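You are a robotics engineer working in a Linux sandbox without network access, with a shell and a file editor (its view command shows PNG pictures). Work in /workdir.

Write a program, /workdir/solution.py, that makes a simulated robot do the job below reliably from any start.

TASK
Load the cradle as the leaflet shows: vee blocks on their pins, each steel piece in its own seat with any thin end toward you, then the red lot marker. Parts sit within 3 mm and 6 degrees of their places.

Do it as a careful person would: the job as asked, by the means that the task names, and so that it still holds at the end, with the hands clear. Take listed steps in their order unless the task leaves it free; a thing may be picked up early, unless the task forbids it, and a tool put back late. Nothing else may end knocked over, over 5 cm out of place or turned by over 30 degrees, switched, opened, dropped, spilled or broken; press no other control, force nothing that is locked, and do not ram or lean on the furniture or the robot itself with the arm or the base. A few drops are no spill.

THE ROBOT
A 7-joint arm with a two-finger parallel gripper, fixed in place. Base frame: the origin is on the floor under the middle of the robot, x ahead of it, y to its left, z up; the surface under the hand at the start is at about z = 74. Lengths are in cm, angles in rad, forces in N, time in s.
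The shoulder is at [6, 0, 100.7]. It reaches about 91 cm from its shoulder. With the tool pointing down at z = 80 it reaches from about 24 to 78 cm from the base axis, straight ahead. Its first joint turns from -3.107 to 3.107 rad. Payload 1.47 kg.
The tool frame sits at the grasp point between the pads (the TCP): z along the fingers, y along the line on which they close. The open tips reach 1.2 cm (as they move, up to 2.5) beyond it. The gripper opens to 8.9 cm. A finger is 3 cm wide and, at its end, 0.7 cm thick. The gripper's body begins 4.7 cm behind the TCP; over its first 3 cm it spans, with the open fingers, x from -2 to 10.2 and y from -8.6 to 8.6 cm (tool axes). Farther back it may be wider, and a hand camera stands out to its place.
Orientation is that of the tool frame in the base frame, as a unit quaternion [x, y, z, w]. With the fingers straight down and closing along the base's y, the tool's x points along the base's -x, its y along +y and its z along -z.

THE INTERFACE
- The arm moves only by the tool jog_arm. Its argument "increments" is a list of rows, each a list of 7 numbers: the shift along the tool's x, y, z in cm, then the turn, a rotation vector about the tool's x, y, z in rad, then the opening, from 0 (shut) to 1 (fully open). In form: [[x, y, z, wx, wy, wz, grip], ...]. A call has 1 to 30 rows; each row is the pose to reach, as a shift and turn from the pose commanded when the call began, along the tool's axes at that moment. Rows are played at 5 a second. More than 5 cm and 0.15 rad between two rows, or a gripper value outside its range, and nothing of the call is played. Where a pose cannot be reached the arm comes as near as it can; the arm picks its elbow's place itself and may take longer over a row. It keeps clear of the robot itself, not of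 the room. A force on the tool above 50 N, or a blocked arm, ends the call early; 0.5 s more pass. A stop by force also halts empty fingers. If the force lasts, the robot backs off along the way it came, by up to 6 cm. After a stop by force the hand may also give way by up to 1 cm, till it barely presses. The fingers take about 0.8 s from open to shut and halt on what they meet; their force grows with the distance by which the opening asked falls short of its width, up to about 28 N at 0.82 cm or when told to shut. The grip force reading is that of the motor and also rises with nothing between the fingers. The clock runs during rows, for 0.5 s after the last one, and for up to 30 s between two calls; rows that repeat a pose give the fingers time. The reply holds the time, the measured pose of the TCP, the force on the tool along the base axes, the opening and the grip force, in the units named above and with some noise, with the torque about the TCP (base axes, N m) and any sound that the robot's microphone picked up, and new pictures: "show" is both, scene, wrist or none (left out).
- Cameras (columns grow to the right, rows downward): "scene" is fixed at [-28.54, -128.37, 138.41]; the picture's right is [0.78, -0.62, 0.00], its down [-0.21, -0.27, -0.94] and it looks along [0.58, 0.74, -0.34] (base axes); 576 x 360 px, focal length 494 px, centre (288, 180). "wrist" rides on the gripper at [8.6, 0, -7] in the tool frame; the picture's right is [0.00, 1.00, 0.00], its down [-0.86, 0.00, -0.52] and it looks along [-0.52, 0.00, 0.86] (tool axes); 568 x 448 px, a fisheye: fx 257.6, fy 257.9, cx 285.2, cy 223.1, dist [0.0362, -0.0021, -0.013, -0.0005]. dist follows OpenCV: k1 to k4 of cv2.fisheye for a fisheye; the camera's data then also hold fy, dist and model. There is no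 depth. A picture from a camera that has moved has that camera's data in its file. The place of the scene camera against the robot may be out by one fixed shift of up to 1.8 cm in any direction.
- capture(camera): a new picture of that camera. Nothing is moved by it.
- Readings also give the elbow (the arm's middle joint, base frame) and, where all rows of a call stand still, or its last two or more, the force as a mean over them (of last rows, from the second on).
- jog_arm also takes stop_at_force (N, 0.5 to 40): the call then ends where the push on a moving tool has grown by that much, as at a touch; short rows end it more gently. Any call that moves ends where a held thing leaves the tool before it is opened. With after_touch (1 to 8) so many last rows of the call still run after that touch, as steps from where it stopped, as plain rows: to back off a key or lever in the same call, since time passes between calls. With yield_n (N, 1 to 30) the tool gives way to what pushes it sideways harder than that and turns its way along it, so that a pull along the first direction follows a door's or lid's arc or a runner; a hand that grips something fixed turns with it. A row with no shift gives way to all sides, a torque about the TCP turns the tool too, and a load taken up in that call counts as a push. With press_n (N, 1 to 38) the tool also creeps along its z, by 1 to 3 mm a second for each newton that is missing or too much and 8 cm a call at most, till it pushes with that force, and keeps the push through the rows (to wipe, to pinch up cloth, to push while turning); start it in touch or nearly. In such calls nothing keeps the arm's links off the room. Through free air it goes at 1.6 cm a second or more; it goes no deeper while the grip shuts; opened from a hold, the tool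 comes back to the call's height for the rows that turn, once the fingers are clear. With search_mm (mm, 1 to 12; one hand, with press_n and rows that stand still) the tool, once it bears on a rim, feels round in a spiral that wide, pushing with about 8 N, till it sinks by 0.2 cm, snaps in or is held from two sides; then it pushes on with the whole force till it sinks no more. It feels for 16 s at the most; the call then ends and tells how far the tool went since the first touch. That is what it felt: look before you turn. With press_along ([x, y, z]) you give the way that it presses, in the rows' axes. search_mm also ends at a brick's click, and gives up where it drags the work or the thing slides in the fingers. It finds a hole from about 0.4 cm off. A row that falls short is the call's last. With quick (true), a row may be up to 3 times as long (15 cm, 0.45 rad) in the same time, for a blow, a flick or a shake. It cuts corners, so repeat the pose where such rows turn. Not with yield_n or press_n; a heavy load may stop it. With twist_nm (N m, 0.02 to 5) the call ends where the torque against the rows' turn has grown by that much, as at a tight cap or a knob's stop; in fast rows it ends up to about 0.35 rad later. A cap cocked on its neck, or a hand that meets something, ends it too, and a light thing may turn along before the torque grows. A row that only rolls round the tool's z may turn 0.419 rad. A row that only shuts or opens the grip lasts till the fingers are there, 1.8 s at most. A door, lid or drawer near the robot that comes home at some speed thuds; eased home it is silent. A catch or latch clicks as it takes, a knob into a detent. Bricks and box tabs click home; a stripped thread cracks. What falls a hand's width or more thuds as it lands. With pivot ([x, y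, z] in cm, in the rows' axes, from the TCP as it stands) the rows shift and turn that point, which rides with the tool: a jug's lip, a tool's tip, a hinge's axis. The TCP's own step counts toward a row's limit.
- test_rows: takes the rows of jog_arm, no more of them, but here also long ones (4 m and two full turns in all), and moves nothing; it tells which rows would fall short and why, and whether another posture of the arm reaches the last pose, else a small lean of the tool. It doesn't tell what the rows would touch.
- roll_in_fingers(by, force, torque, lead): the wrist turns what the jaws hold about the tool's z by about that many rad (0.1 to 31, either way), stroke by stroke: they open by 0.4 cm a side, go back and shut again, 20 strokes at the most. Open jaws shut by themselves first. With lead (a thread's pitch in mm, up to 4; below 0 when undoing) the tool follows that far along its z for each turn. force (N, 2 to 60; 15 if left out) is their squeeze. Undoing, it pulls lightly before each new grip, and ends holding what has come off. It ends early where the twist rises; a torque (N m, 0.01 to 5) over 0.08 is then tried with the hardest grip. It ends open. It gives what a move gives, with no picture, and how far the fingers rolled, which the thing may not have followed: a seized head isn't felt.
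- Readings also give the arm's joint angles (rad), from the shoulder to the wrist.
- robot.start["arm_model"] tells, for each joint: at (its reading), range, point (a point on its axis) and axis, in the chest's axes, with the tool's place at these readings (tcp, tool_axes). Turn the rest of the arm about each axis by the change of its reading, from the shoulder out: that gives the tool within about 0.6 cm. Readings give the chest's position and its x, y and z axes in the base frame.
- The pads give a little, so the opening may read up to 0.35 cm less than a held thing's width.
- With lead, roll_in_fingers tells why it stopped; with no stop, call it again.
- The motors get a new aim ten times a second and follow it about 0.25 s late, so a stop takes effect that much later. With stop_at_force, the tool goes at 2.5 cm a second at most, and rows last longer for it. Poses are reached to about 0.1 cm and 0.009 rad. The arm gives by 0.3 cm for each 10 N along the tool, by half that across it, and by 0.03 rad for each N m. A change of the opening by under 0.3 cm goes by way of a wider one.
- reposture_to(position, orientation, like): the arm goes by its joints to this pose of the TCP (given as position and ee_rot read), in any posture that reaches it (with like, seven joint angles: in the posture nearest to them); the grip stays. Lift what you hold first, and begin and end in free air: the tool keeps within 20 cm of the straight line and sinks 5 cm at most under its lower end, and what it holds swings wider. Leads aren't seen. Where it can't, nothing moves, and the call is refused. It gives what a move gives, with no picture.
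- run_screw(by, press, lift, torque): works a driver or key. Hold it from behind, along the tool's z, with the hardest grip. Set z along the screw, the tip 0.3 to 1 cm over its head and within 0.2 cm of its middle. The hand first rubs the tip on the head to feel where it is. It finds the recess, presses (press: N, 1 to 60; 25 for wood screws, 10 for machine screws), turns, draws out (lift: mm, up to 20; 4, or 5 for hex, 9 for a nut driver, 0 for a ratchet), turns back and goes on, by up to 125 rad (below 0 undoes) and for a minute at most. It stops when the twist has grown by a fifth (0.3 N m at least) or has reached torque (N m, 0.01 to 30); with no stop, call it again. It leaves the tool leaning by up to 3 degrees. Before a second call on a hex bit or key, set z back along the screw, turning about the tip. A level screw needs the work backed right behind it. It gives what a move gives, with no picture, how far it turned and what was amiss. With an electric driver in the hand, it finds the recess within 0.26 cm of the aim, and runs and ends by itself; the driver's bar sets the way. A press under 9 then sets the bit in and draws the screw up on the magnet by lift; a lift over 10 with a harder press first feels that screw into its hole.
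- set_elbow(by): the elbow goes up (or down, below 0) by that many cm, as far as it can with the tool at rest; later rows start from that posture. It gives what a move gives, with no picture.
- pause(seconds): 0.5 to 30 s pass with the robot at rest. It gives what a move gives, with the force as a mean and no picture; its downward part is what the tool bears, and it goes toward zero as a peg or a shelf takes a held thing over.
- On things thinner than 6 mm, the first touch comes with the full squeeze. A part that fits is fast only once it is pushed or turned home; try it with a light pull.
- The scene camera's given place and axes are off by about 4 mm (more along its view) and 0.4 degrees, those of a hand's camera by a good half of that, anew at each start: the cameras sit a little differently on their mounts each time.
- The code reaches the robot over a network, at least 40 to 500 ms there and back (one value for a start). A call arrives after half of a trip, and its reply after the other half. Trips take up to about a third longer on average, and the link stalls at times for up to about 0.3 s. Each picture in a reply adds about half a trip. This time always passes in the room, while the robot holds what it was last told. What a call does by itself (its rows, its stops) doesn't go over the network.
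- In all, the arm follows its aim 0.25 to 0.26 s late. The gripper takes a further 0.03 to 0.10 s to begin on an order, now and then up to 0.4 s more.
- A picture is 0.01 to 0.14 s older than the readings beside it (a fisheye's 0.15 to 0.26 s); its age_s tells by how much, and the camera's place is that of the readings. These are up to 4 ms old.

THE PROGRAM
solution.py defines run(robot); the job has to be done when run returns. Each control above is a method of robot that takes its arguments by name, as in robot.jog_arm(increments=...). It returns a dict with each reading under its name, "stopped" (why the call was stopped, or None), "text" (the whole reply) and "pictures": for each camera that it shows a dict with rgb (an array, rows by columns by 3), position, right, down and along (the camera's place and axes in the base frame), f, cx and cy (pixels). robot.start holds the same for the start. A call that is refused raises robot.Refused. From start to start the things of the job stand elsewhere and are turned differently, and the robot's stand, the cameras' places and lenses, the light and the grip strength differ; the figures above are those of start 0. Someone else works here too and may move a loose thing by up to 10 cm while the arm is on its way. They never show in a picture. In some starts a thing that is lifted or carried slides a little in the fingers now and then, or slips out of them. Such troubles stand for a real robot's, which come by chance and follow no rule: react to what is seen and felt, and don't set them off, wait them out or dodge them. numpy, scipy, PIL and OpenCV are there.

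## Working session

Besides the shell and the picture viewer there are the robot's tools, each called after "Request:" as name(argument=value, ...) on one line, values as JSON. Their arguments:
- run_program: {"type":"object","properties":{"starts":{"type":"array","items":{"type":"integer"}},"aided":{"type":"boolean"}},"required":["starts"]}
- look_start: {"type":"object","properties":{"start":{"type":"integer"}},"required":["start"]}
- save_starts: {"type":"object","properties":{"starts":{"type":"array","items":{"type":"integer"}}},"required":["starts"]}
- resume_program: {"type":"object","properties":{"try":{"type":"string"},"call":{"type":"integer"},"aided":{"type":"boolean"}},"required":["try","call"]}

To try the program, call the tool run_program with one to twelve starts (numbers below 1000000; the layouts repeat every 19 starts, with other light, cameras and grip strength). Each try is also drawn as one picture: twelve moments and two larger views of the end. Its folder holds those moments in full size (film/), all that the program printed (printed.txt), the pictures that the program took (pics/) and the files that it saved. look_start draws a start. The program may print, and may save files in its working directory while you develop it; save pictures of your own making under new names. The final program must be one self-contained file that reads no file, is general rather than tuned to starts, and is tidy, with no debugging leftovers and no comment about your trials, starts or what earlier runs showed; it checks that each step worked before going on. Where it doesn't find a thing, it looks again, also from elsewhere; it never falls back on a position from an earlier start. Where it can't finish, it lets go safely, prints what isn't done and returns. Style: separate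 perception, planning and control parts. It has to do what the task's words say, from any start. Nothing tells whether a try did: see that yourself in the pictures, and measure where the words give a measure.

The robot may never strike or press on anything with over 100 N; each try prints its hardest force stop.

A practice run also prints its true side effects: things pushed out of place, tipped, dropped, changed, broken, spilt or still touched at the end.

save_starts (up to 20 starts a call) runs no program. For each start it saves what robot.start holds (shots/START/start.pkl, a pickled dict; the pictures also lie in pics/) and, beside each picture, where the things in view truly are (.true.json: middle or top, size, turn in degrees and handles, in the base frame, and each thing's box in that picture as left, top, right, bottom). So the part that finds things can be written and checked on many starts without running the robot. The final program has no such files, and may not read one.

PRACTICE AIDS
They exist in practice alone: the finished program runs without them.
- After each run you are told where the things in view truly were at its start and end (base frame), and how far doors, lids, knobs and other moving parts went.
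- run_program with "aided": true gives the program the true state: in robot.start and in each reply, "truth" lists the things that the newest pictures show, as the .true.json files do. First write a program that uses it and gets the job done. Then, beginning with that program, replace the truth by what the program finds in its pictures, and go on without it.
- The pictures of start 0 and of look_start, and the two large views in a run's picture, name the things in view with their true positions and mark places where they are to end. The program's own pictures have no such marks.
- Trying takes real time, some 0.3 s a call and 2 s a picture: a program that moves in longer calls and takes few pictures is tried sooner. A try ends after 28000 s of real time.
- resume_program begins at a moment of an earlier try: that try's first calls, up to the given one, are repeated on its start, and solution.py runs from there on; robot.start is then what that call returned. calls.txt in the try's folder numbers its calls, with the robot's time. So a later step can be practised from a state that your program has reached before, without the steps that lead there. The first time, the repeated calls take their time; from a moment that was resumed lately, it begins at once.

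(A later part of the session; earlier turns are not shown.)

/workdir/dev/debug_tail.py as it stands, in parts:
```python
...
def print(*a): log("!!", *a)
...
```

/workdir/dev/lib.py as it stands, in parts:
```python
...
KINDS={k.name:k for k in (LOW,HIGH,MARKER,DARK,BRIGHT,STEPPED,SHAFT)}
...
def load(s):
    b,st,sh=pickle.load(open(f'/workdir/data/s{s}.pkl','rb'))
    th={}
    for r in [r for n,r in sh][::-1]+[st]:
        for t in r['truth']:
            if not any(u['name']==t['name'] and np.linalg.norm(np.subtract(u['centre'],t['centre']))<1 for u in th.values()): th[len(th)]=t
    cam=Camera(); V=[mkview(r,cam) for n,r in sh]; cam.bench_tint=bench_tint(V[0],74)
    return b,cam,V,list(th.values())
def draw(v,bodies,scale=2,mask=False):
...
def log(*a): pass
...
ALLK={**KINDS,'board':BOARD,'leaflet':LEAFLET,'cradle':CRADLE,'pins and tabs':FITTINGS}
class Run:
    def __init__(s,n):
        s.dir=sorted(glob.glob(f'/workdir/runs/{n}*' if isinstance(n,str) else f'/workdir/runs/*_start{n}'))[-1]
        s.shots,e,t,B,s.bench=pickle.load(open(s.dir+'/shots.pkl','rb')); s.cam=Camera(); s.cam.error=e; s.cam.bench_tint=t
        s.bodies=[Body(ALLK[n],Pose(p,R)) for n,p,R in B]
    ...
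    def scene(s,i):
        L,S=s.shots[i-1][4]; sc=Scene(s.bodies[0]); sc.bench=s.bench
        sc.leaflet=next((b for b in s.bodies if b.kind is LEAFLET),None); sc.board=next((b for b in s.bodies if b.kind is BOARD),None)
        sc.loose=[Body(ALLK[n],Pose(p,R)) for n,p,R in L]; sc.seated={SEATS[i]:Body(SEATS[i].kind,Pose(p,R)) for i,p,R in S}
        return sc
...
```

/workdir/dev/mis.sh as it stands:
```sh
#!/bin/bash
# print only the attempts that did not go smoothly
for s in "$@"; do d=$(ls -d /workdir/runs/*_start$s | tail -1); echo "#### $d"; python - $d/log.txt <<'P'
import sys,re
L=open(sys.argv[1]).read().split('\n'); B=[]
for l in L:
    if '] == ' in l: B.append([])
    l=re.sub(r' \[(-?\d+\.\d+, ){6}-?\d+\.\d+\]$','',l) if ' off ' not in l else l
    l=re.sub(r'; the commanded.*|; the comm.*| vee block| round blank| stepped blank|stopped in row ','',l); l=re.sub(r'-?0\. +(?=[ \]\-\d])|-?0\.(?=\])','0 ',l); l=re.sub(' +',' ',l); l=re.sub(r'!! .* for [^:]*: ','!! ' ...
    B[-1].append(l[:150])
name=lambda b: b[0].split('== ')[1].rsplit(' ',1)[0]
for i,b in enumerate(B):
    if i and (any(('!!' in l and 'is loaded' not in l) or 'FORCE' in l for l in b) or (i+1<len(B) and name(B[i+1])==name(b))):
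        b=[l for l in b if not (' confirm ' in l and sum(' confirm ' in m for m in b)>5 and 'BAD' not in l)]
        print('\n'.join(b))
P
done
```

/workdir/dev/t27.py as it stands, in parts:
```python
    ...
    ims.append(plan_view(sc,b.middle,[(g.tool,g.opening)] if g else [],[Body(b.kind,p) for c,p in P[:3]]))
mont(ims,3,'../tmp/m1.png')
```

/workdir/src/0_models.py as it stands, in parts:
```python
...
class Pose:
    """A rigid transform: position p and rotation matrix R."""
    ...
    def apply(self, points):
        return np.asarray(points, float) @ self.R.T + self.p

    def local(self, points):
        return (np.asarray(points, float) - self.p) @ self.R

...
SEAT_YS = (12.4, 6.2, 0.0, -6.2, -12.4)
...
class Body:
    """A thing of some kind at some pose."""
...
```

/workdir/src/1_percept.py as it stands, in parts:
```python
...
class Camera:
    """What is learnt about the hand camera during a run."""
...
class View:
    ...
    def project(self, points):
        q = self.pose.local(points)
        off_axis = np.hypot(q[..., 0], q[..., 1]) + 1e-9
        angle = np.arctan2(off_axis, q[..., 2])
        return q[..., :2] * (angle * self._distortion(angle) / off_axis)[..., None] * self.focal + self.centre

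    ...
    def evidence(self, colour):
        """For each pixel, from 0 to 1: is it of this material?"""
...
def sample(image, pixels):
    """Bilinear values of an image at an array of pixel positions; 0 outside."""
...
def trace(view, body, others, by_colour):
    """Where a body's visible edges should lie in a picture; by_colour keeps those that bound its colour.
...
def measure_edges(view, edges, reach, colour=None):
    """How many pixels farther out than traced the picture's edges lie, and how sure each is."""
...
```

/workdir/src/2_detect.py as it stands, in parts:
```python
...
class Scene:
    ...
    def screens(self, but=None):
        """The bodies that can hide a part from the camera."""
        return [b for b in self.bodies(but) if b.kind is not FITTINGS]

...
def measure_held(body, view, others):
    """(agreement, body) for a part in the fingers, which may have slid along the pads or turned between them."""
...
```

View /workdir/tmp/m1.png

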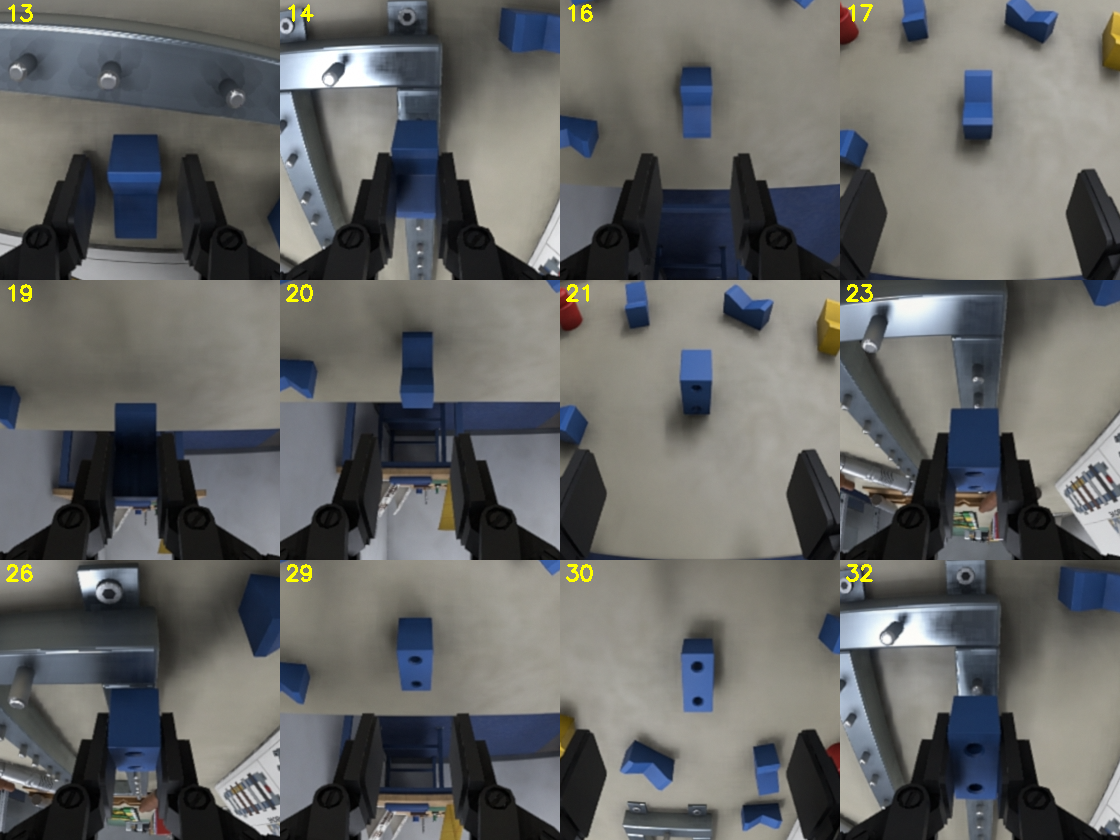

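```bash
cd /workdir/dev && cat > t28.py <<'E'
from lib import *
r=Run('018_start2')
for i in (30,):
    v=r[i]; sc=r.scene(i+1); b=min(sc.loose,key=lambda b:np.linalg.norm(b.middle-[53,12,75]))
    xs=np.arange(-2.1,2.2,0.15); print(xs.round(2)); print(sample(v.rgb,v.project(b.pose.apply(np.c_[xs,0*xs,0*xs+2.6])))[:,2].round())
    for x in (-1.3,1.3):
        ys=np.arange(-.9,1,.15); print(sample(v.rgb,v.project(b.pose.apply(np.c_[0*ys+x,ys,0*ys+2.6])))[:,2].round())
E
python t28.py; cat > acc.py <<'E'
from lib import *
import re
C={0:(59,-11),1:(59,-11),8:(59,-11),11:(59,-11),2:(49,-26),3:(49,-16),4:(59,-16),12:(59,-16),5:(44,19),6:(54,-21),9:(54,-21),7:(54,-11),10:(49,-21),16:(49,-21),13:(54,9),14:(64,-6),15:(54,-6),17:(53.04,23.35),18:(49,-11)}
for d in sorted(sum([glob.glob(f'/workdir/runs/{a}_*') for a in sys.argv[1:]],[])):
    s=int(d.split('start')[1]); shots,e,t,B,_=pickle.load(open(d+'/shots.pkl','rb')); c=np.r_[C[s%19],74]+[.06,0,0]
    L=open(d+'/log.txt').read(); out=f'{s:3d} cr{(B[0][1]-c).round(2)} felt{L.count("] felt")} '
    for k in range(5):
        est=[float(x) for x in re.findall(rf'confirm seat {k+1} \S+ \[ *(\S+)',L)]
        tr=[t for sh in shots[-9:] for t in sh[5] or [] if ('blank' in t['name'] or 'shaft' in t['name']) and abs(t['centre'][1]-c[1]-SEAT_YS[k])<1 and abs(t['centre'][0]-c[0])<1]
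        if tr and est: out+=f'| {tr[-1]["centre"][0]-c[0]-.15*(k==4):+.2f}: {est[0]:+.2f} {est[-1]:+.2f} '
    print(out)
E
python acc.py 017 018
```

```text
[-2.1  -1.95 -1.8  -1.65 -1.5  -1.35 -1.2  -1.05 -0.9  -0.75 -0.6  -0.45 -0.3  -0.15 -0.    0.15  0.3   0.45  0.6   0.75  0.9   1.05  1.2   1.35  1.5   1.65  1.8   1.95  2.1 ]
[156. 162. 152.  78.  32.  30.  39.  80. 136. 167. 167. 167. 166. 166. 167. 168. 168. 168. 167. 161. 114.  42.  35.  40.  64. 122. 166. 174. 163.]
[155. 164. 164. 136.  59.  34.  32.  41.  95. 149. 159. 158. 141.]
[164. 173. 174. 158.  81.  39.  38.  52. 105. 160. 170. 168. 154.]
  7 cr[-0.08  0.05 -0.01] felt0 | -0.06: -0.09 -0.08 | +0.14: +0.07 +0.11 | -0.06: -0.07 -0.05 | +0.14: +0.06 +0.08 | -0.01: +0.00 +0.03 
  0 cr[ 0.1   0.01 -0.02] felt4 | +0.24: +0.13 +0.16 | +0.14: +0.02 +0.06 | +0.14: -0.04 +0.06 | +0.14: +0.07 +0.12 | -0.11: -0.12 -0.14 
  1 cr[-0.03  0.04 -0.02] felt1 | +0.04: -0.00 -0.01 | +0.04: +0.00 +0.06 | +0.04: -0.02 +0.04 | +0.04: +0.04 +0.04 | +0.09: +0.05 +0.11 
 10 cr[ 0.07 -0.03 -0.03] felt6 | +0.14: +0.13 +0.14 | +0.04: +0.01 +0.03 | +0.04: -0.06 +0.00 | +0.04: +0.03 +0.01 | -0.01: -0.06 -0.04 
 11 cr[ 0.   -0.13 -0.03] felt0 | +0.04: +0.07 +0.07 | +0.04: -0.09 -0.01 | +0.04: -0.03 -0.02 | +0.14: +0.16 +0.09 | +0.09: +0.05 +0.10 
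 13 cr[ 0.07 -0.04 -0.03] felt5 | +0.14: +0.04 +0.09 | +0.14: +0.03 +0.11 | +0.14: +0.11 +0.15 | +0.04: +0.01 +0.04 | -0.01: +0.01 -0.01 
 14 cr[ 0.05  0.05 -0.04] felt1 | -0.06: -0.05 -0.06 | +0.04: +0.01 +0.06 | +0.14: +0.11 +0.12 | +0.14: +0.07 +0.10 | -0.11: -0.10 -0.08 
 15 cr[ 0.07 -0.01 -0.02] felt4 | +0.24: +0.18 +0.20 | +0.04: +0.03 +0.04 | +0.14: +0.15 +0.12 | +0.14: -0.04 +0.09 | +0.09: +0.14 +0.12 
  2 cr[ 0.    0.16 -0.03] felt24 
  3 cr[ 0.1   0.16 -0.02] felt4 | +0.04: +0.05 +0.07 | +0.04: +0.02 +0.06 | -0.06: -0.09 -0.08 | +0.04: -0.02 +0.06 | -0.01: -0.02 +0.03 
  5 cr[ 0.09  0.12 -0.01] felt6 | +0.14: +0.09 +0.10 | +0.14: -0.01 +0.08 | -0.06: -0.10 -0.05 | +0.04: +0.17 -0.01 | +0.09: +0.07 +0.10 
  6 cr[-0.03 -0.01 -0.02] felt1 | +0.04: +0.04 +0.06 | +0.04: -0.04 -0.00 | +0.04: +0.03 +0.02 | -0.16: -0.10 -0.13 | +0.09: +0.02 +0.07 
  9 cr[-0.02 -0.07 -0.02] felt4 | +0.24: +0.18 +0.17 | -0.06: -0.12 -0.08 | +0.04: -0.07 -0.01 | +0.14: +0.08 +0.13 | +0.09: +0.04 +0.05 
```

```bash
cd /workdir && dev/mis.sh 0 3 9 14 | grep -v "confirm" | cut -c1-140; grep -h '!!' runs/018_start{1,6,13}/log.txt; grep -h cpu runs/018*/log.txt | tr '\n' ' '
```

```text
#### /workdir/runs/018_start0
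[11] == low for far pins 1 53.2
[12] measure low 0.79 [-0.05 -0.02 0 ]
[12] grasp low 0.0 [ 0.26 53. 76.98 0 0 -0.35] 4.2 2.0 at [-2. 24.8 1.3] up [0 0 1.] in [0 0 1.7]
[13] measure low 0.0 [-0.06 0 0 ]
[13] !! it is not between the fingers
[21] == low for far pins 2 110.1
[22] measure low 0.74 [-0.07 -0.01 0 ]
[22] grasp low 0.0 [-0.15 42.6 76.98 0 0 -0.18] 4.2 2.0 at [-11.1 4.4 1.3] up [0 0 1.] in [0 0 1.7]
[23] measure low 0.78 [0 -0.02 0 ]
[23] shut 2.0 [-0.1, -0.1, 0.0] [-0.13 0.04 -0.03]
[23] !! 16: the held thing left the tool
[41] == low for far pins 5 224.3
[42] measure low 0.78 [ 0 0 0 ]
[42] grasp low 0.7 [ 0.27 69.36 76.94 0.18 -0.1 1.06] 4.2 2.0 at [13.9 29.5 1.3] up [ 0 0 1.] in [0.01 0 1.7 ]
[43] measure low 0.81 [ 0.02 0 0 ]
[43] shut 1.98 [-0.5, 0.6, 0.0] [-0.07 0.11 -0.13]
[44] held [0.52 0.54 0.64] [ 0.25 0 -0.47] -0.78
[45] held [0.21 0.24 0.26] [-0.65 0 2.14] -1.48
[45] park 14.4 [ 0.37 50.65 78.6 0.84 -0.33 1.2 ] [ 0.11 0.11 -1.07]
[46] measure low 0.39 [ 0.08 0.68 0 ]
[64] == low for near pins 5 371.0
[65] measure low 0.81 [-0.04 0 0 ]
[65] grasp low 0.3 [ 0.45 68.02 76.98 0 0 -1.39] 4.2 2.0 at [ 8. 40.7 1.3] up [0 0 1.] in [0 0 1.7]
[66] measure low 0.76 [-0.03 0.08 0 ]
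[66] shut 1.99 [0.0, 0.1, -0.1] [-0.11 -0.16 -0.09]
[67] held [0.42 0.53 0.68] [0.92 0 0.77] -2.14
[68] held [0.78 0.78 0.78] [0.05 0 0.01] 0.0
[68] park 12.9 [ 0.45 47.91 77.82 0.51 -0.24 1.12] [ 0.11 -0.02 -0.07]
[69] measure low 0.57 [-0.08 -0.63 0 ]
[69] == low for near pins 5 412.7
[73] measure low 0.83 [ 0.04 -0.01 0 ]
[73] grasp low 0.1 [ 0.46 48.35 76.98 0 0 1.14] 4.2 2.0 at [-9.8 32.5 1.3] up [0 0 1.] in [0 0 1.7]
[74] measure low 0.79 [-0.04 -0.03 0 ]
[74] shut 2.0 [0.5, -1.1, 0.4] [-0.07 0.02 0.04]
[75] held [0.5 0.53 0.61] [ 0.11 0 -0.17] 2.16
[76] held [0.51 0.62 0.62] [-0.1 0 0.04] 0.0
[76] park 13.0 [ 0.51 48.89 77.49 -0.58 -0.01 1.59] [-0.06 0.08 0.22]
[77] measure low 0.41 [-0.25 0.6 0 ]
[77] == low for near pins 5 455.4
[81] measure low 0.83 [-0.02 0.01 0 ]
[81] grasp low 0.1 [ 0.49 48.92 76.98 0 0 -1.54] 4.2 2.0 at [-10 34. 1.3] up [0 0 1.] in [ 0 0 1.7]
[82] measure low 0.77 [-0.02 0.08 0 ]
[82] shut 1.99 [-0.5, 0.6, 0.1] [-0.14 0.06 -0.09]
[83] held [0.47 0.49 0.64] [0.32 0.01 0.08] 1.51
[84] held [0.73 0.78 0.78] [ 0.57 -0.01 -0.44] -0.14
[84] park 12.1 [ 0.51 48.89 77.39 -0.21 0 -1.56] [-0.05 -0.13 0.03]
[85] measure low 0.52 [-0.01 0.28 0 ]
[100] == high for near pins 4 574.7
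[101] measure high 0.9 [ 0.1 -0.1 0 ]
[101] grasp high 0.1 [ 0.31 61.61 76.98 0 0 1.38] 4.2 2.0 at [ 5.4 30 1.6] up [0 0 1.] in [ 0 0 1.35]
[102] measure high 0.82 [-0.08 0.08 0 ]
[102] shut 1.98 [1.0, -0.8, -0.3] [ 0.12 -0.03 0.13]
[102] !! 24: the held thing left the tool
[102] == high for near pins 4 591.3
[106] measure high 0.89 [-0.06 0.14 0 ]
[106] grasp high 21.6 [-0.41 57.05 80.6 0.46 0.25 -1.08] 2.6 2.0 at [ -1. -10 2.2] up [-1. 0 0 ] in [ 0.62 0 4.74]
[107] measure high 0.77 [ 0.02 0.04 0 ]
[107] shut 2.0 [-0.5, -0.2, 0.0] [-0.1 -0.08 -0.1 ]
[108] held [0.7 0.81 0.81] [ 0.15 -0.05 -0.06] -0.0
[109] held [0.21 0.32 0.46] [ 0.27 0.02 -1.1 ] -1.48
[110] held [0.12 0.31 0.77] [-0.32 0.02 1.19] 1.47
[110] park 3.3 [ 0.29 63.88 77.37 1.01 -0.3 1.28] [ 0.07 0.03 -0.06]
[111] measure high 0.89 [ 0.15 -0.04 0 ]
#### /workdir/runs/018_start3
[36] == low for near pins 1 193.7
[37] measure low 0.79 [-0.01 -0.01 0 ]
[37] grasp low 0.0 [ 0.43 43.24 76.98 0 0 -0.19] 4.2 2.0 at [-3.8 33.7 1.3] up [ 0 0 1.] in [0 0 1.7]
[38] measure low 0.81 [-0.01 -0.02 0 ]
[38] shut 1.98 [0.8, -0.4, -0.8] [-0.03 -0.09 0.06]
[38] !! 21: the held thing left the tool
[38] == low for near pins 1 209.5
[42] measure low 0.81 [ 0.08 -0.1 0 ]
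[42] grasp low 21.8 [ 0.16 37.35 76.59 0 0 -0.65] 7.6 4.4 at [-5.6 21.7 1. ] up [0 1. 0 ] in [0.65 0 1.61]
[43] measure low 0.7 [-0.09 0.04 0 ]
[43] shut 4.94 [-0.3, 0.0, -0.1] [-0.02 -0.04 -0.02]
[43] !! the fingers did not shut squarely on it
[43] == low for near pins 1 238.9
[49] measure low 0.87 [-0.02 -0.04 -0.04]
[49] grasp low 22.3 [ 0.15 37.89 77.58 0 0 -0.65] 7.6 4.4 at [-5.6 21.7 1.2] up [0 0.99 -0.15] in [0.07 0 2.4 ]
[50] measure low 0.95 [-0.03 -0.02 0 ]
[50] shut 4.88 [-0.6, -0.1, 0.5] [-0.12 0.02 0 ]
[50] !! the fingers did not shut squarely on it
[50] == low for near pins 1 270.3
[56] measure low 0.8 [-0.01 -0.04 0.04]
[56] grasp low 22.5 [ 0.17 37.02 77.22 -0.08 -0.19 -0.41] 6.6 4.4 at [-5.6 21.7 1.2] up [0 0.99 -0.17] in [ 0.65 0 2.18]
[57] measure low 0.92 [ 0 -0.02 0 ]
[57] shut 4.42 [-0.1, -0.5, -0.1] [ 0.03 -0.1 0.04]
[58] held [0.63 0.74 0.74] [-0.08 -0.01 0.03] -0.03
[58] park 12.0 [ 0.61 32.34 77.11 -0.06 -0.03 -1.13] [ 0.09 0.3 -0.02]
[59] measure low 0.87 [ 0.1 0.03 0 ]
#### /workdir/runs/018_start9
[36] == low for near pins 1 319.6
[37] measure low 0.86 [-0.01 -0.02 0 ]
[37] grasp low 0.1 [ 0.45 48.03 76.98 0 0 1.3 ] 4.2 2.0 at [-4.7 41.7 1.3] up [0 0 1.] in [0 0 1.7]
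[38] measure low 0.8 [ 0.01 0.01 0 ]
[38] shut 1.98 [-0.9, 0.8, 0.0] [-0.03 0.07 0.01]
[38] !! 10: the held thing left the tool
[46] == low for near pins 2 387.8
[47] measure low 0.82 [ 0.18 -0.12 0 ]
[47] grasp low 9.0 [ 0.17 73.32 77.84 -0.5 -0.38 2.21] 7.6 4.4 at [25.9 32.5 1.3] up [0 0 1.] in [-0.27 0 3.35]
[48] measure low 0.79 [-0.02 0.08 0 ]
[48] shut 4.6 [-0.7, -0.6, 2.3] [ 0.04 0.1 -0.11]
[49] held [0.44 0.58 0.58] [-0.3 0.02 0.42] 0.08
[49] down [ 0.15 -0.09 0.81]
[49] text hest axes: [[1.0, 0.0, 0.0], [0.0, 1.0, -0.0002], [0.0, 0.0002, 1.0]] 5: the held thing left the tool
[49] felt [0.83 1. 0.89]
[49] !! it has slipped out of the fingers
[49] == low for near pins 2 456.0
[49] off [-0.32 -0.31 -0.41] [0 0 0 ] 2.02 [0.124, 1.042, -0.679, 0.97, 0.297, 1.943, -0.468]
[49] off [-0.26 -0.31 -0.36] [0 0 0 ] 8.89 [0.817, 0.098, -1.066, 2.351, 0.175, 0.449, -0.133]
[50] off [-0.38 -0.19 -0.35] [-0.01 0 0 ] 8.89 [0.578, -0.466, -0.82, 2.712, -0.667, 0.545, 0.48]
[51] off [-0.35 -0.49 -0.36] [-0.01 0 0 ] 8.89 [0.504, -0.34, -0.984, 2.599, -0.59, 0.497, 0.421]
[53] off [-0.37 -0.29 -0.27] [0 0 0 ] 8.89 [1.211, 0.482, -1.093, 2.161, -0.307, 1.168, 1.939]
[54] off [-0.28 -0.35 -0.4 ] [0 0 0 ] 8.89 [0.939, 0.703, -0.953, 1.923, -0.195, 1.129, 1.805]
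[55] measure low 0.74 [-0.04 -0.07 0 ]
[55] grasp low 22.3 [-0.29 46.99 80.43 -0.8 0.08 -1.4 ] 4.2 2.0 at [-3.8 5.9 4.4] up [-0.15 0.19 -0.97] in [-0.04 0 2.98]
[55] off [-0.36 -0.3 -0.37] [0 0.01 0 ] 4.23 [0.913, 0.719, -0.949, 1.967, -0.194, 1.066, 1.808]
[55] off [-0.38 -0.37 -0.37] [0 0.01 0 ] 4.23 [0.913, 0.719, -0.949, 1.953, -0.192, 1.079, 1.805]
[55] off [-0.36 -0.31 -0.36] [0 0.01 0 ] 4.23 [0.913, 0.721, -0.948, 1.948, -0.19, 1.086, 1.805]
[55] off [-0.25 -0.36 -0.38] [0 0.01 0 ] 4.23 [0.857, 0.759, -0.93, 2.014, -0.188, 0.962, 1.801]
[55] off [-0.24 -0.36 -0.36] [0 0.01 0 ] 4.23 [0.857, 0.759, -0.932, 2.014, -0.19, 0.962, 1.801]
[56] measure low 0.72 [-0.02 -0.03 0 ]
[56] off [-0.24 -0.35 -0.36] [0 0.01 0 ] 2.04 [0.857, 0.759, -0.932, 2.014, -0.19, 0.962, 1.801]
[56] shut 2.04 [-0.1, 0.4, -0.3] [ 0.02 -0.12 0 ]
[56] off [-0.24 -0.41 -0.53] [ 0 0 0 ] 2.04 [0.335, 0.538, -0.353, 1.885, 1.002, 1.023, 0.93]
[57] held [0.29 0.69 0.69] [-0.16 0.01 0.1 ] 0.07
[57] off [-0.25 -0.45 -0.57] [0 0 -0.01] 2.04 [0.309, 0.562, -0.363, 1.876, 1.07, 1.082, 0.862]
[57] park 13.5 [ 0.23 55.57 78.43 0.68 -0.16 -1.8 ] [-0.16 -0.39 -0.05]
[58] measure low 0.81 [-0.08 -0.15 0 ]
[58] == low for near pins 2 561.1
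[59] measure low 0.69 [-0.01 -0.17 0 ]
[59] grasp low 4.9 [ 0.29 56.26 77.16 -0.93 0.31 -1.89] 4.2 2.0 at [ 5.7 35.3 2.2] up [-1. 0 0 ] in [ 0.31 0 2.21]
[60] measure low 0.61 [0 0.01 0 ]
[60] shut 2.0 [0.0, 0.0, 1.0] [ 0.03 0.09 -0.01]
[60] !! 17: the held thing left the tool
[84] == dark for seat 1 757.3
[86] measure dark 0.58 [0 -0.06 0.1 ]
[86] grasp dark 4.3 [-0.87 75.92 78.82 -0.18 -0.27 2.55] 5.0 2.8 at [ 1.3 -37.5 2.7] up [-0.98 0 -0.2 ] in [0 0 2.26]
[87] measure dark 0.34 [-0.08 0.09 -0.01]
[87] shut 2.79 [-2.7, -0.3, 1.0] [-0.11 0.02 -0.12]
[88] held [0.54 0.61 0.61] [-0.14 -0.05 0.13] -0.01
[89] held [0.13 0.21 0.21] [-0.08 0.05 0.16] -0.01
[89] !! it has slipped in the fingers
[111] == rusty for seat 4 909.8
[113] measure rusty 0.92 [ 0.07 -0.09 0.04]
[113] grasp rusty 6.0 [-0.68 80.14 77.48 0.03 -0.4 -0.99] 4.2 3.0 at [ 14.6 -35.4 1.4] up [ 1. 0 0 ] in [5.38 0 3.39]
[114] measure rusty 0.95 [-0.12 -0.02 0 ]
[114] shut 2.98 [-0.4, 0.3, 0.5] [-0.05 -0.01 -0.01]
[114] drag [-0.02 -0.06 -0.01] 2.98 None
[115] measure rusty 0.87 [-0.6 -0.3 -0.01]
#### /workdir/runs/018_start14
[81] == rusty for seat 4 434.9
[83] measure rusty 0.81 [-0.07 0 0.43]
[83] grasp rusty 15.5 [-0.55 84.11 77.71 -0.09 -0.58 -2.04] 3.6 3.0 at [ 16.8 -37.8 1.7] up [-1. 0 -0.01] in [-2.4 0 2.96]
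[84] measure rusty 0.56 [-0.46 -0.17 -0.01]
[84] !! it is not between the fingers
[84] == rusty for seat 4 458.3
[89] measure rusty 0.87 [-0.02 0.01 0.13]
[89] grasp rusty 18.0 [-0.56 84.34 77.31 0.41 -0.66 0.56] 7.2 3.0 at [ 16.8 -37.7 1.6] up [-1. 0 -0.01] in [1.24 0 3.69]
[90] measure rusty 0.85 [ 0.02 0.01 -0.01]
[90] shut 3.04 [-0.4, 0.4, 3.2] [ 0.28 0.02 -0.23]
[91] held [0.06 0.47 0.76] [-0.89 0.05 1.34] -0.37
[92] measure rusty 0.88 [ 0.39 -0.08 0 ]
[92] !! it swings in the fingers
[92] == rusty for seat 4 497.4
[95] measure rusty 0.83 [0.02 0.01 0.32]
[95] grasp rusty 6.0 [-0.56 83.14 77.51 0.14 -0.52 0.61] 5.2 3.0 at [ 17.4 -38.7 1.6] up [ 1. 0 -0.01] in [3.46 0 4.25]
[96] measure rusty 0.71 [-0.07 0 0 ]
[96] shut 3.0 [-0.8, -0.6, -0.2] [ 0.02 -0.05 0.03]
[96] drag [-0.09 0.11 -0.01] 3.0 None
[97] measure rusty 0.88 [ 0.03 -0.15 -0.01]
[97] == rusty for seat 4 523.9
[100] measure rusty 0.7 [ 0 -0.04 0.11]
[100] grasp rusty 3.4 [-0.48 79.74 77.17 0.06 -0.6 0.11] 5.2 3.0 at [ 17.2 -32.7 1.7] up [ 1. 0 -0.03] in [ 3.24 0 4.05]
[101] measure rusty 0.69 [-0.04 0.06 -0.01]
[101] shut 3.01 [-0.4, 0.0, 1.1] [ 0.08 -0.01 -0.06]
[101] drag [-0.01 0.07 0.08] 3.01 None
[102] measure rusty 0.8 [-0.05 -0.06 0 ]
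[102] == rusty for seat 4 548.3
[105] measure rusty 0.86 [ 0.07 0.04 -0.11]
[105] grasp rusty 6.2 [-0.48 79.36 77.37 0.23 -0.35 0.13] 5.2 3.0 at [ 17. -31.6 1.6] up [ 1. 0 0 ] in [ 3.71 0 3.5 ]
[106] measure rusty 0.83 [0 -0.02 0 ]
[106] shut 3.02 [1.2, -0.4, 0.3] [ 0.07 0 0.01]
[106] drag [0 0.11 0.02] 3.02 None
[107] measure rusty 0.84 [-0.04 0.07 0 ]
[107] == rusty for seat 4 573.6
[110] measure rusty 0.75 [0.07 0.03 0.03]
[110] grasp rusty 4.3 [-0.46 80.82 77.04 0.12 -0.59 0.19] 5.2 3.0 at [ 17.3 -30.5 1.6] up [ 1. -0.01 -0.03] in [1.62 0 2.87]
[111] measure rusty 0.71 [-0.04 0.03 0 ]
[111] shut 3.01 [0.2, 0.5, 0.3] [0.04 0 0.03]
[111] drag [-0.05 -0.05 -0.02] 3.01 None
[112] measure rusty 0.83 [ 0.1 -0.03 0 ]
[112] == rusty for seat 4 598.2
[114] measure rusty 0.79 [-0.05 -0.04 -0.08]
[114] grasp rusty 11.0 [-0.44 81.25 77.61 -0.05 -0.51 -2.47] 7.2 3.0 at [ 17.4 -29.6 1.5] up [ 1. -0.01 0 ] in [-0.98 0 2.84]
[115] measure rusty 0.52 [-0.01 0 0.01]
[115] shut 3.17 [-1.0, -0.2, 4.3] [-0.09 -0.29 -0.25]
[116] held [0.12 0.12 0.12] [0 0 0 ] 0.0
[117] held [0.06 0.34 0.34] [0.26 0.03 0.27] 0.17
[117] !! there is no room to set it down
[63] !! dark round blank for seat 1: it is not between the fingers
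[115] !! The cradle is loaded.
[92] !! rusty stepped blank for seat 4: it swings in the fingers
[120] !! The cradle is loaded.
[53] !! high vee block for near pins 3: stopped in row 17: the held thing left the tool
[118] !! The cradle is loaded.
[164] cpu 117 [115] cpu 56 [127] cpu 42 [121] cpu 37 [118] cpu 197 [145] cpu 85 [119] cpu 24 [72] cpu 42 [132] cpu 52 [123] cpu 46 [120] cpu 95 [141] cpu 295 
```

```bash
cd /workdir/dev && cat > t29.py <<'E'
from lib import *
ims=[]
for n,I in [a.split(':') for a in sys.argv[1:]]:
    r=Run(n)
    for i in map(int,I.split(',')):
        v=r[i]; L=r.shots[i-1][6]
        im=draw(v,[Body(KINDS[L[0]],v.tool@Pose(L[1],L[2]))] if L else [],1)[100:380,144:424].copy(); cv2.putText(im,f'{n[9:]}:{i}',(5,20),0,.7,(0,255,255),2); ims.append(im)
        if L:
            t=min((t for t in r.shots[i-1][5] if t['name']==L[0]),key=lambda t:np.linalg.norm(t['centre']-v.tool.p),default=None)
            if t: print(n,i,'true-prior',(v.tool.local(t['centre'])-Body(KINDS[L[0]],Pose(L[1],L[2])).middle).round(2))
ims+=[ims[0]*0]*(-len(ims)%4)
cv2.imwrite('../tmp/m1.png',np.vstack([np.hstack(ims[i:i+4]) for i in range(0,len(ims),4)]))
E
python t29.py 018_start0:44,67,75,83,109 018_start3:43,50 018_start9:49,88,89 018_start14:116,117; sed -n '/^\[117\] !!/,+16p' ../runs/018_start14/log.txt | cut -c1-150
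```

```text
018_start0 44 true-prior [-0.02  0.03  0.05]
018_start0 67 true-prior [-0.02 -0.02 -0.03]
018_start0 75 true-prior [0.04 0.05 0.  ]
018_start0 83 true-prior [ 0.09 -0.05 -0.06]
018_start0 109 true-prior [-0.07  0.11 -0.05]
018_start9 49 true-prior [ 0.12  0.09 -0.08]
018_start9 88 true-prior [-0.02  0.04  0.06]
018_start9 89 true-prior [ 0.09  0.08 -0.02]
018_start14 116 true-prior [ 0.83 -0.12  0.8 ]
018_start14 117 true-prior [ 1.02 -0.08  1.05]
[117] !! rusty stepped blank for seat 4: there is no room to set it down
[117] == rusty stepped blank for seat 4 641.7
[122] measure rusty stepped blank 0.87 [-0.02 -0.07 -0.11]
[122] grasp rusty stepped blank 0.1 [ 0.45 65.7  77.04 -0.01 -0.    1.61] 5.2 3.0 at [ 1.4 33.9  1.4] up [-1.   -0.    0.01] in [-1.06  0.    1.7 ]
[123] measure rusty stepped blank 0.69 [-0.05 -0.01  0.01]
[123] shut 2.96 [1.4, 0.9, 0.2] [ 0.1  -0.11  0.07] [0.365, 0.873, 0.133, 1.335, -0.131, 0.941, -1.534]
[124] held [0.86 0.87 0.87] [ 0.05  0.02 -0.12] 0.01
[124] down [0.05 0.01 0.14] [0.061, 0.656, -0.326, 1.613, 0.25, 0.92, -0.353]
[125] home 0.73 [0.06 0.   0.  ]
[126] confirm seat 4 0.85 [ 0.07 -0.02  0.  ] 0.0 
[126] == flanged shaft for seat 5 686.5
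[128] measure flanged shaft 0.69 [-0.07 -0.02  0.07]
[128] grasp flanged shaft 1.2 [-0.66 66.69 78.33 -0.   -0.    2.23] 4.6 2.4 at [ -5.5 -34.9   2.6] up [-1. -0.  0.] in [0.18 0.   1.74]
[129] measure flanged shaft 0.59 [-0.06  0.02 -0.01]
[129] shut 2.37 [0.9, 1.0, 0.5] [ 0.13 -0.07 -0.11] [-0.578, 0.894, -0.124, 1.25, 0.103, 1.009, -2.278]
[130] held [0.7 0.7 0.7] [0.03 0.03 0.  ] -0.0
[130] down [-0.06 -0.08  0.16] [-0.003, 0.681, -0.379, 1.585, 0.284, 0.939, -0.482]
```

View /workdir/tmp/m1.png

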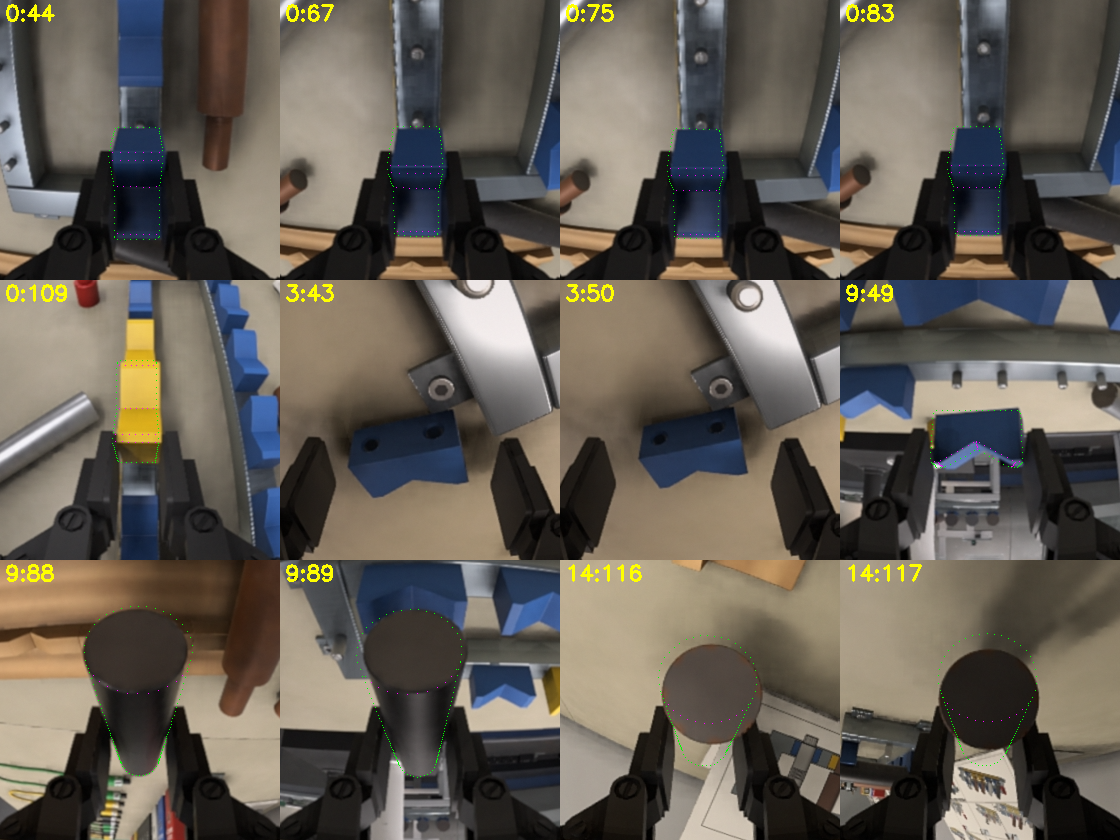

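```bash
cd /workdir/dev && cat > mkheld.py <<'E'
from lib import *
D=[]
for d in sorted(glob.glob('/workdir/runs/*/shots.pkl')):
    n=d.split('/')[-2]
    try: r=Run(n)
    except Exception as e: continue
    if r.dir.split('/')[-1]!=n:
        r.dir='/workdir/runs/'+n; r.shots,e,t,B,r.bench=pickle.load(open(d,'rb')); r.cam=Camera(); r.cam.error=e; r.cam.bench_tint=t; r.bodies=[Body(ALLK[k],Pose(p,R)) for k,p,R in B]
    L=open(r.dir+'/log.txt').read() if glob.glob(r.dir+'/log.txt') else ''
    for i,sh in enumerate(r.shots,1):
        if len(sh)>6 and sh[6] and sh[5] and f'[{i}] held' in L and f'[{i-1}] shut' in L:
            tool=Pose(sh[1],sh[2]); b=Body(KINDS[sh[6][0]],Pose(*sh[6][1:]))
            t=min((t for t in sh[5] if t['name']==sh[6][0]),key=lambda t:np.linalg.norm(t['centre']-tool.p),default=None)
            if t and np.linalg.norm(t['centre']-tool.p)<10: D.append((n,i,sh[6][0],tool.local(t['centre'])-b.middle))
pickle.dump(D,open('../data/held.pkl','wb')); print(len(D),Counter(d[2] for d in D))
for d in D:
    if np.linalg.norm(d[3])>.35: print(d)
E
sed -i "s|s.dir=sorted(glob.glob(f'/workdir/runs/{n}\*' if isinstance(n,str) else f'/workdir/runs/\*_start{n}'))\[-1\]|s.dir=sorted(glob.glob(f'/workdir/runs/{n}') or glob.glob(f'/workdir/runs/{n}*' if isinstance(n,str) else f'/workdir/runs/*_start{n}'))[-1]|" lib.py; python mkheld.py
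```

```text
368 Counter({'low vee block': 224, 'rusty stepped blank': 40, 'high vee block': 37, 'dark round blank': 18, 'lot marker': 17, 'bright round blank': 16, 'flanged shaft': 16})
('014_start14', 14, 'low vee block', array([-0.199,  0.012,  0.465]))
('014_start14', 18, 'low vee block', array([-0.163, -0.061,  0.405]))
('014_start14', 22, 'low vee block', array([-0.051,  0.056,  0.424]))
('014_start14', 26, 'low vee block', array([-0.046, -0.006,  0.413]))
('014_start14', 30, 'low vee block', array([-0.089, -0.027,  0.463]))
('014_start14', 34, 'low vee block', array([-0.079,  0.   ,  0.444]))
('014_start14', 38, 'low vee block', array([-0.043,  0.043,  0.473]))
('014_start14', 42, 'low vee block', array([-0.175, -0.018,  0.44 ]))
('014_start8', 77, 'rusty stepped blank', array([-0.25 , -0.041,  0.308]))
('014_start9', 53, 'low vee block', array([ 0.187, -0.025,  0.399]))
('016_start16', 85, 'rusty stepped blank', array([-4.512,  0.004, -1.884]))
('016_start16', 111, 'lot marker', array([ 0.69 , -0.011,  1.67 ]))
('018_start13', 64, 'high vee block', array([ 0.355, -0.031,  0.161]))
('018_start14', 91, 'rusty stepped blank', array([-0.784,  0.002,  0.983]))
('018_start14', 116, 'rusty stepped blank', array([ 0.834, -0.117,  0.805]))
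('018_start2', 14, 'low vee block', array([-0.039,  0.046,  1.323]))
('018_start6', 91, 'rusty stepped blank', array([-0.39 ,  0.02 ,  1.152]))
```

```bash
cd /workdir/dev && cat > t30.py <<'E'
from lib import *
ims=[]
for n,i in (('018_start0',44),('018_start0',67),('018_start0',109),('018_start2',14),('018_start9',89),('018_start14',116)):
    r=Run(n); v=r[i]; L=r.shots[i-1][6]; b=Body(KINDS[L[0]],v.tool@Pose(L[1],L[2])); O=r.scene(i).screens()
    s,m=measure_held(b,v,O)
    for q in (b,m):
        e=trace(v,q,O,True); ins,out=(sample(v.evidence(q.kind.colour), e.pixels + s * e.normals) for s in (-2.5, 2.5)); e2=trace(v,q,O,False); off,w=measure_edges(v,e2,4)
        print(n,i,len(ins),len(w),ins.mean().round(2),out.mean().round(2),(w*np.exp(-.5*off**2)).mean().round(2),np.median(off[e2.outer]).round(2))
    ims.append(np.vstack([draw(v,[m],1)[120:380,194:374],cv2.cvtColor(np.uint8(v.evidence(b.kind.colour)*200+55*v.usable),cv2.COLOR_GRAY2BGR)[120:380,194:374]]))
cv2.imwrite('../tmp/m1.png',np.hstack(ims))
E
python t30.py
```

```text
018_start0 44 26 46 0.68 0.04 0.36 -0.58
018_start0 44 23 40 0.82 0.03 0.55 -0.19
018_start0 67 22 40 0.7 0.02 0.25 1.06
018_start0 67 40 40 0.82 0.09 0.73 -0.3
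018_start0 109 42 66 0.56 0.47 0.32 0.49
018_start0 109 34 39 0.56 0.18 0.67 -0.15
018_start2 14 21 39 0.76 0.33 0.28 0.28
018_start2 14 31 38 0.99 0.01 0.88 -0.2
018_start9 89 82 85 0.81 0.82 0.2 -0.25
018_start9 89 86 87 0.81 0.72 0.39 0.04
018_start14 116 32 56 0.08 0.03 0.08 -0.17
018_start14 116 32 56 0.08 0.03 0.08 -0.12
```

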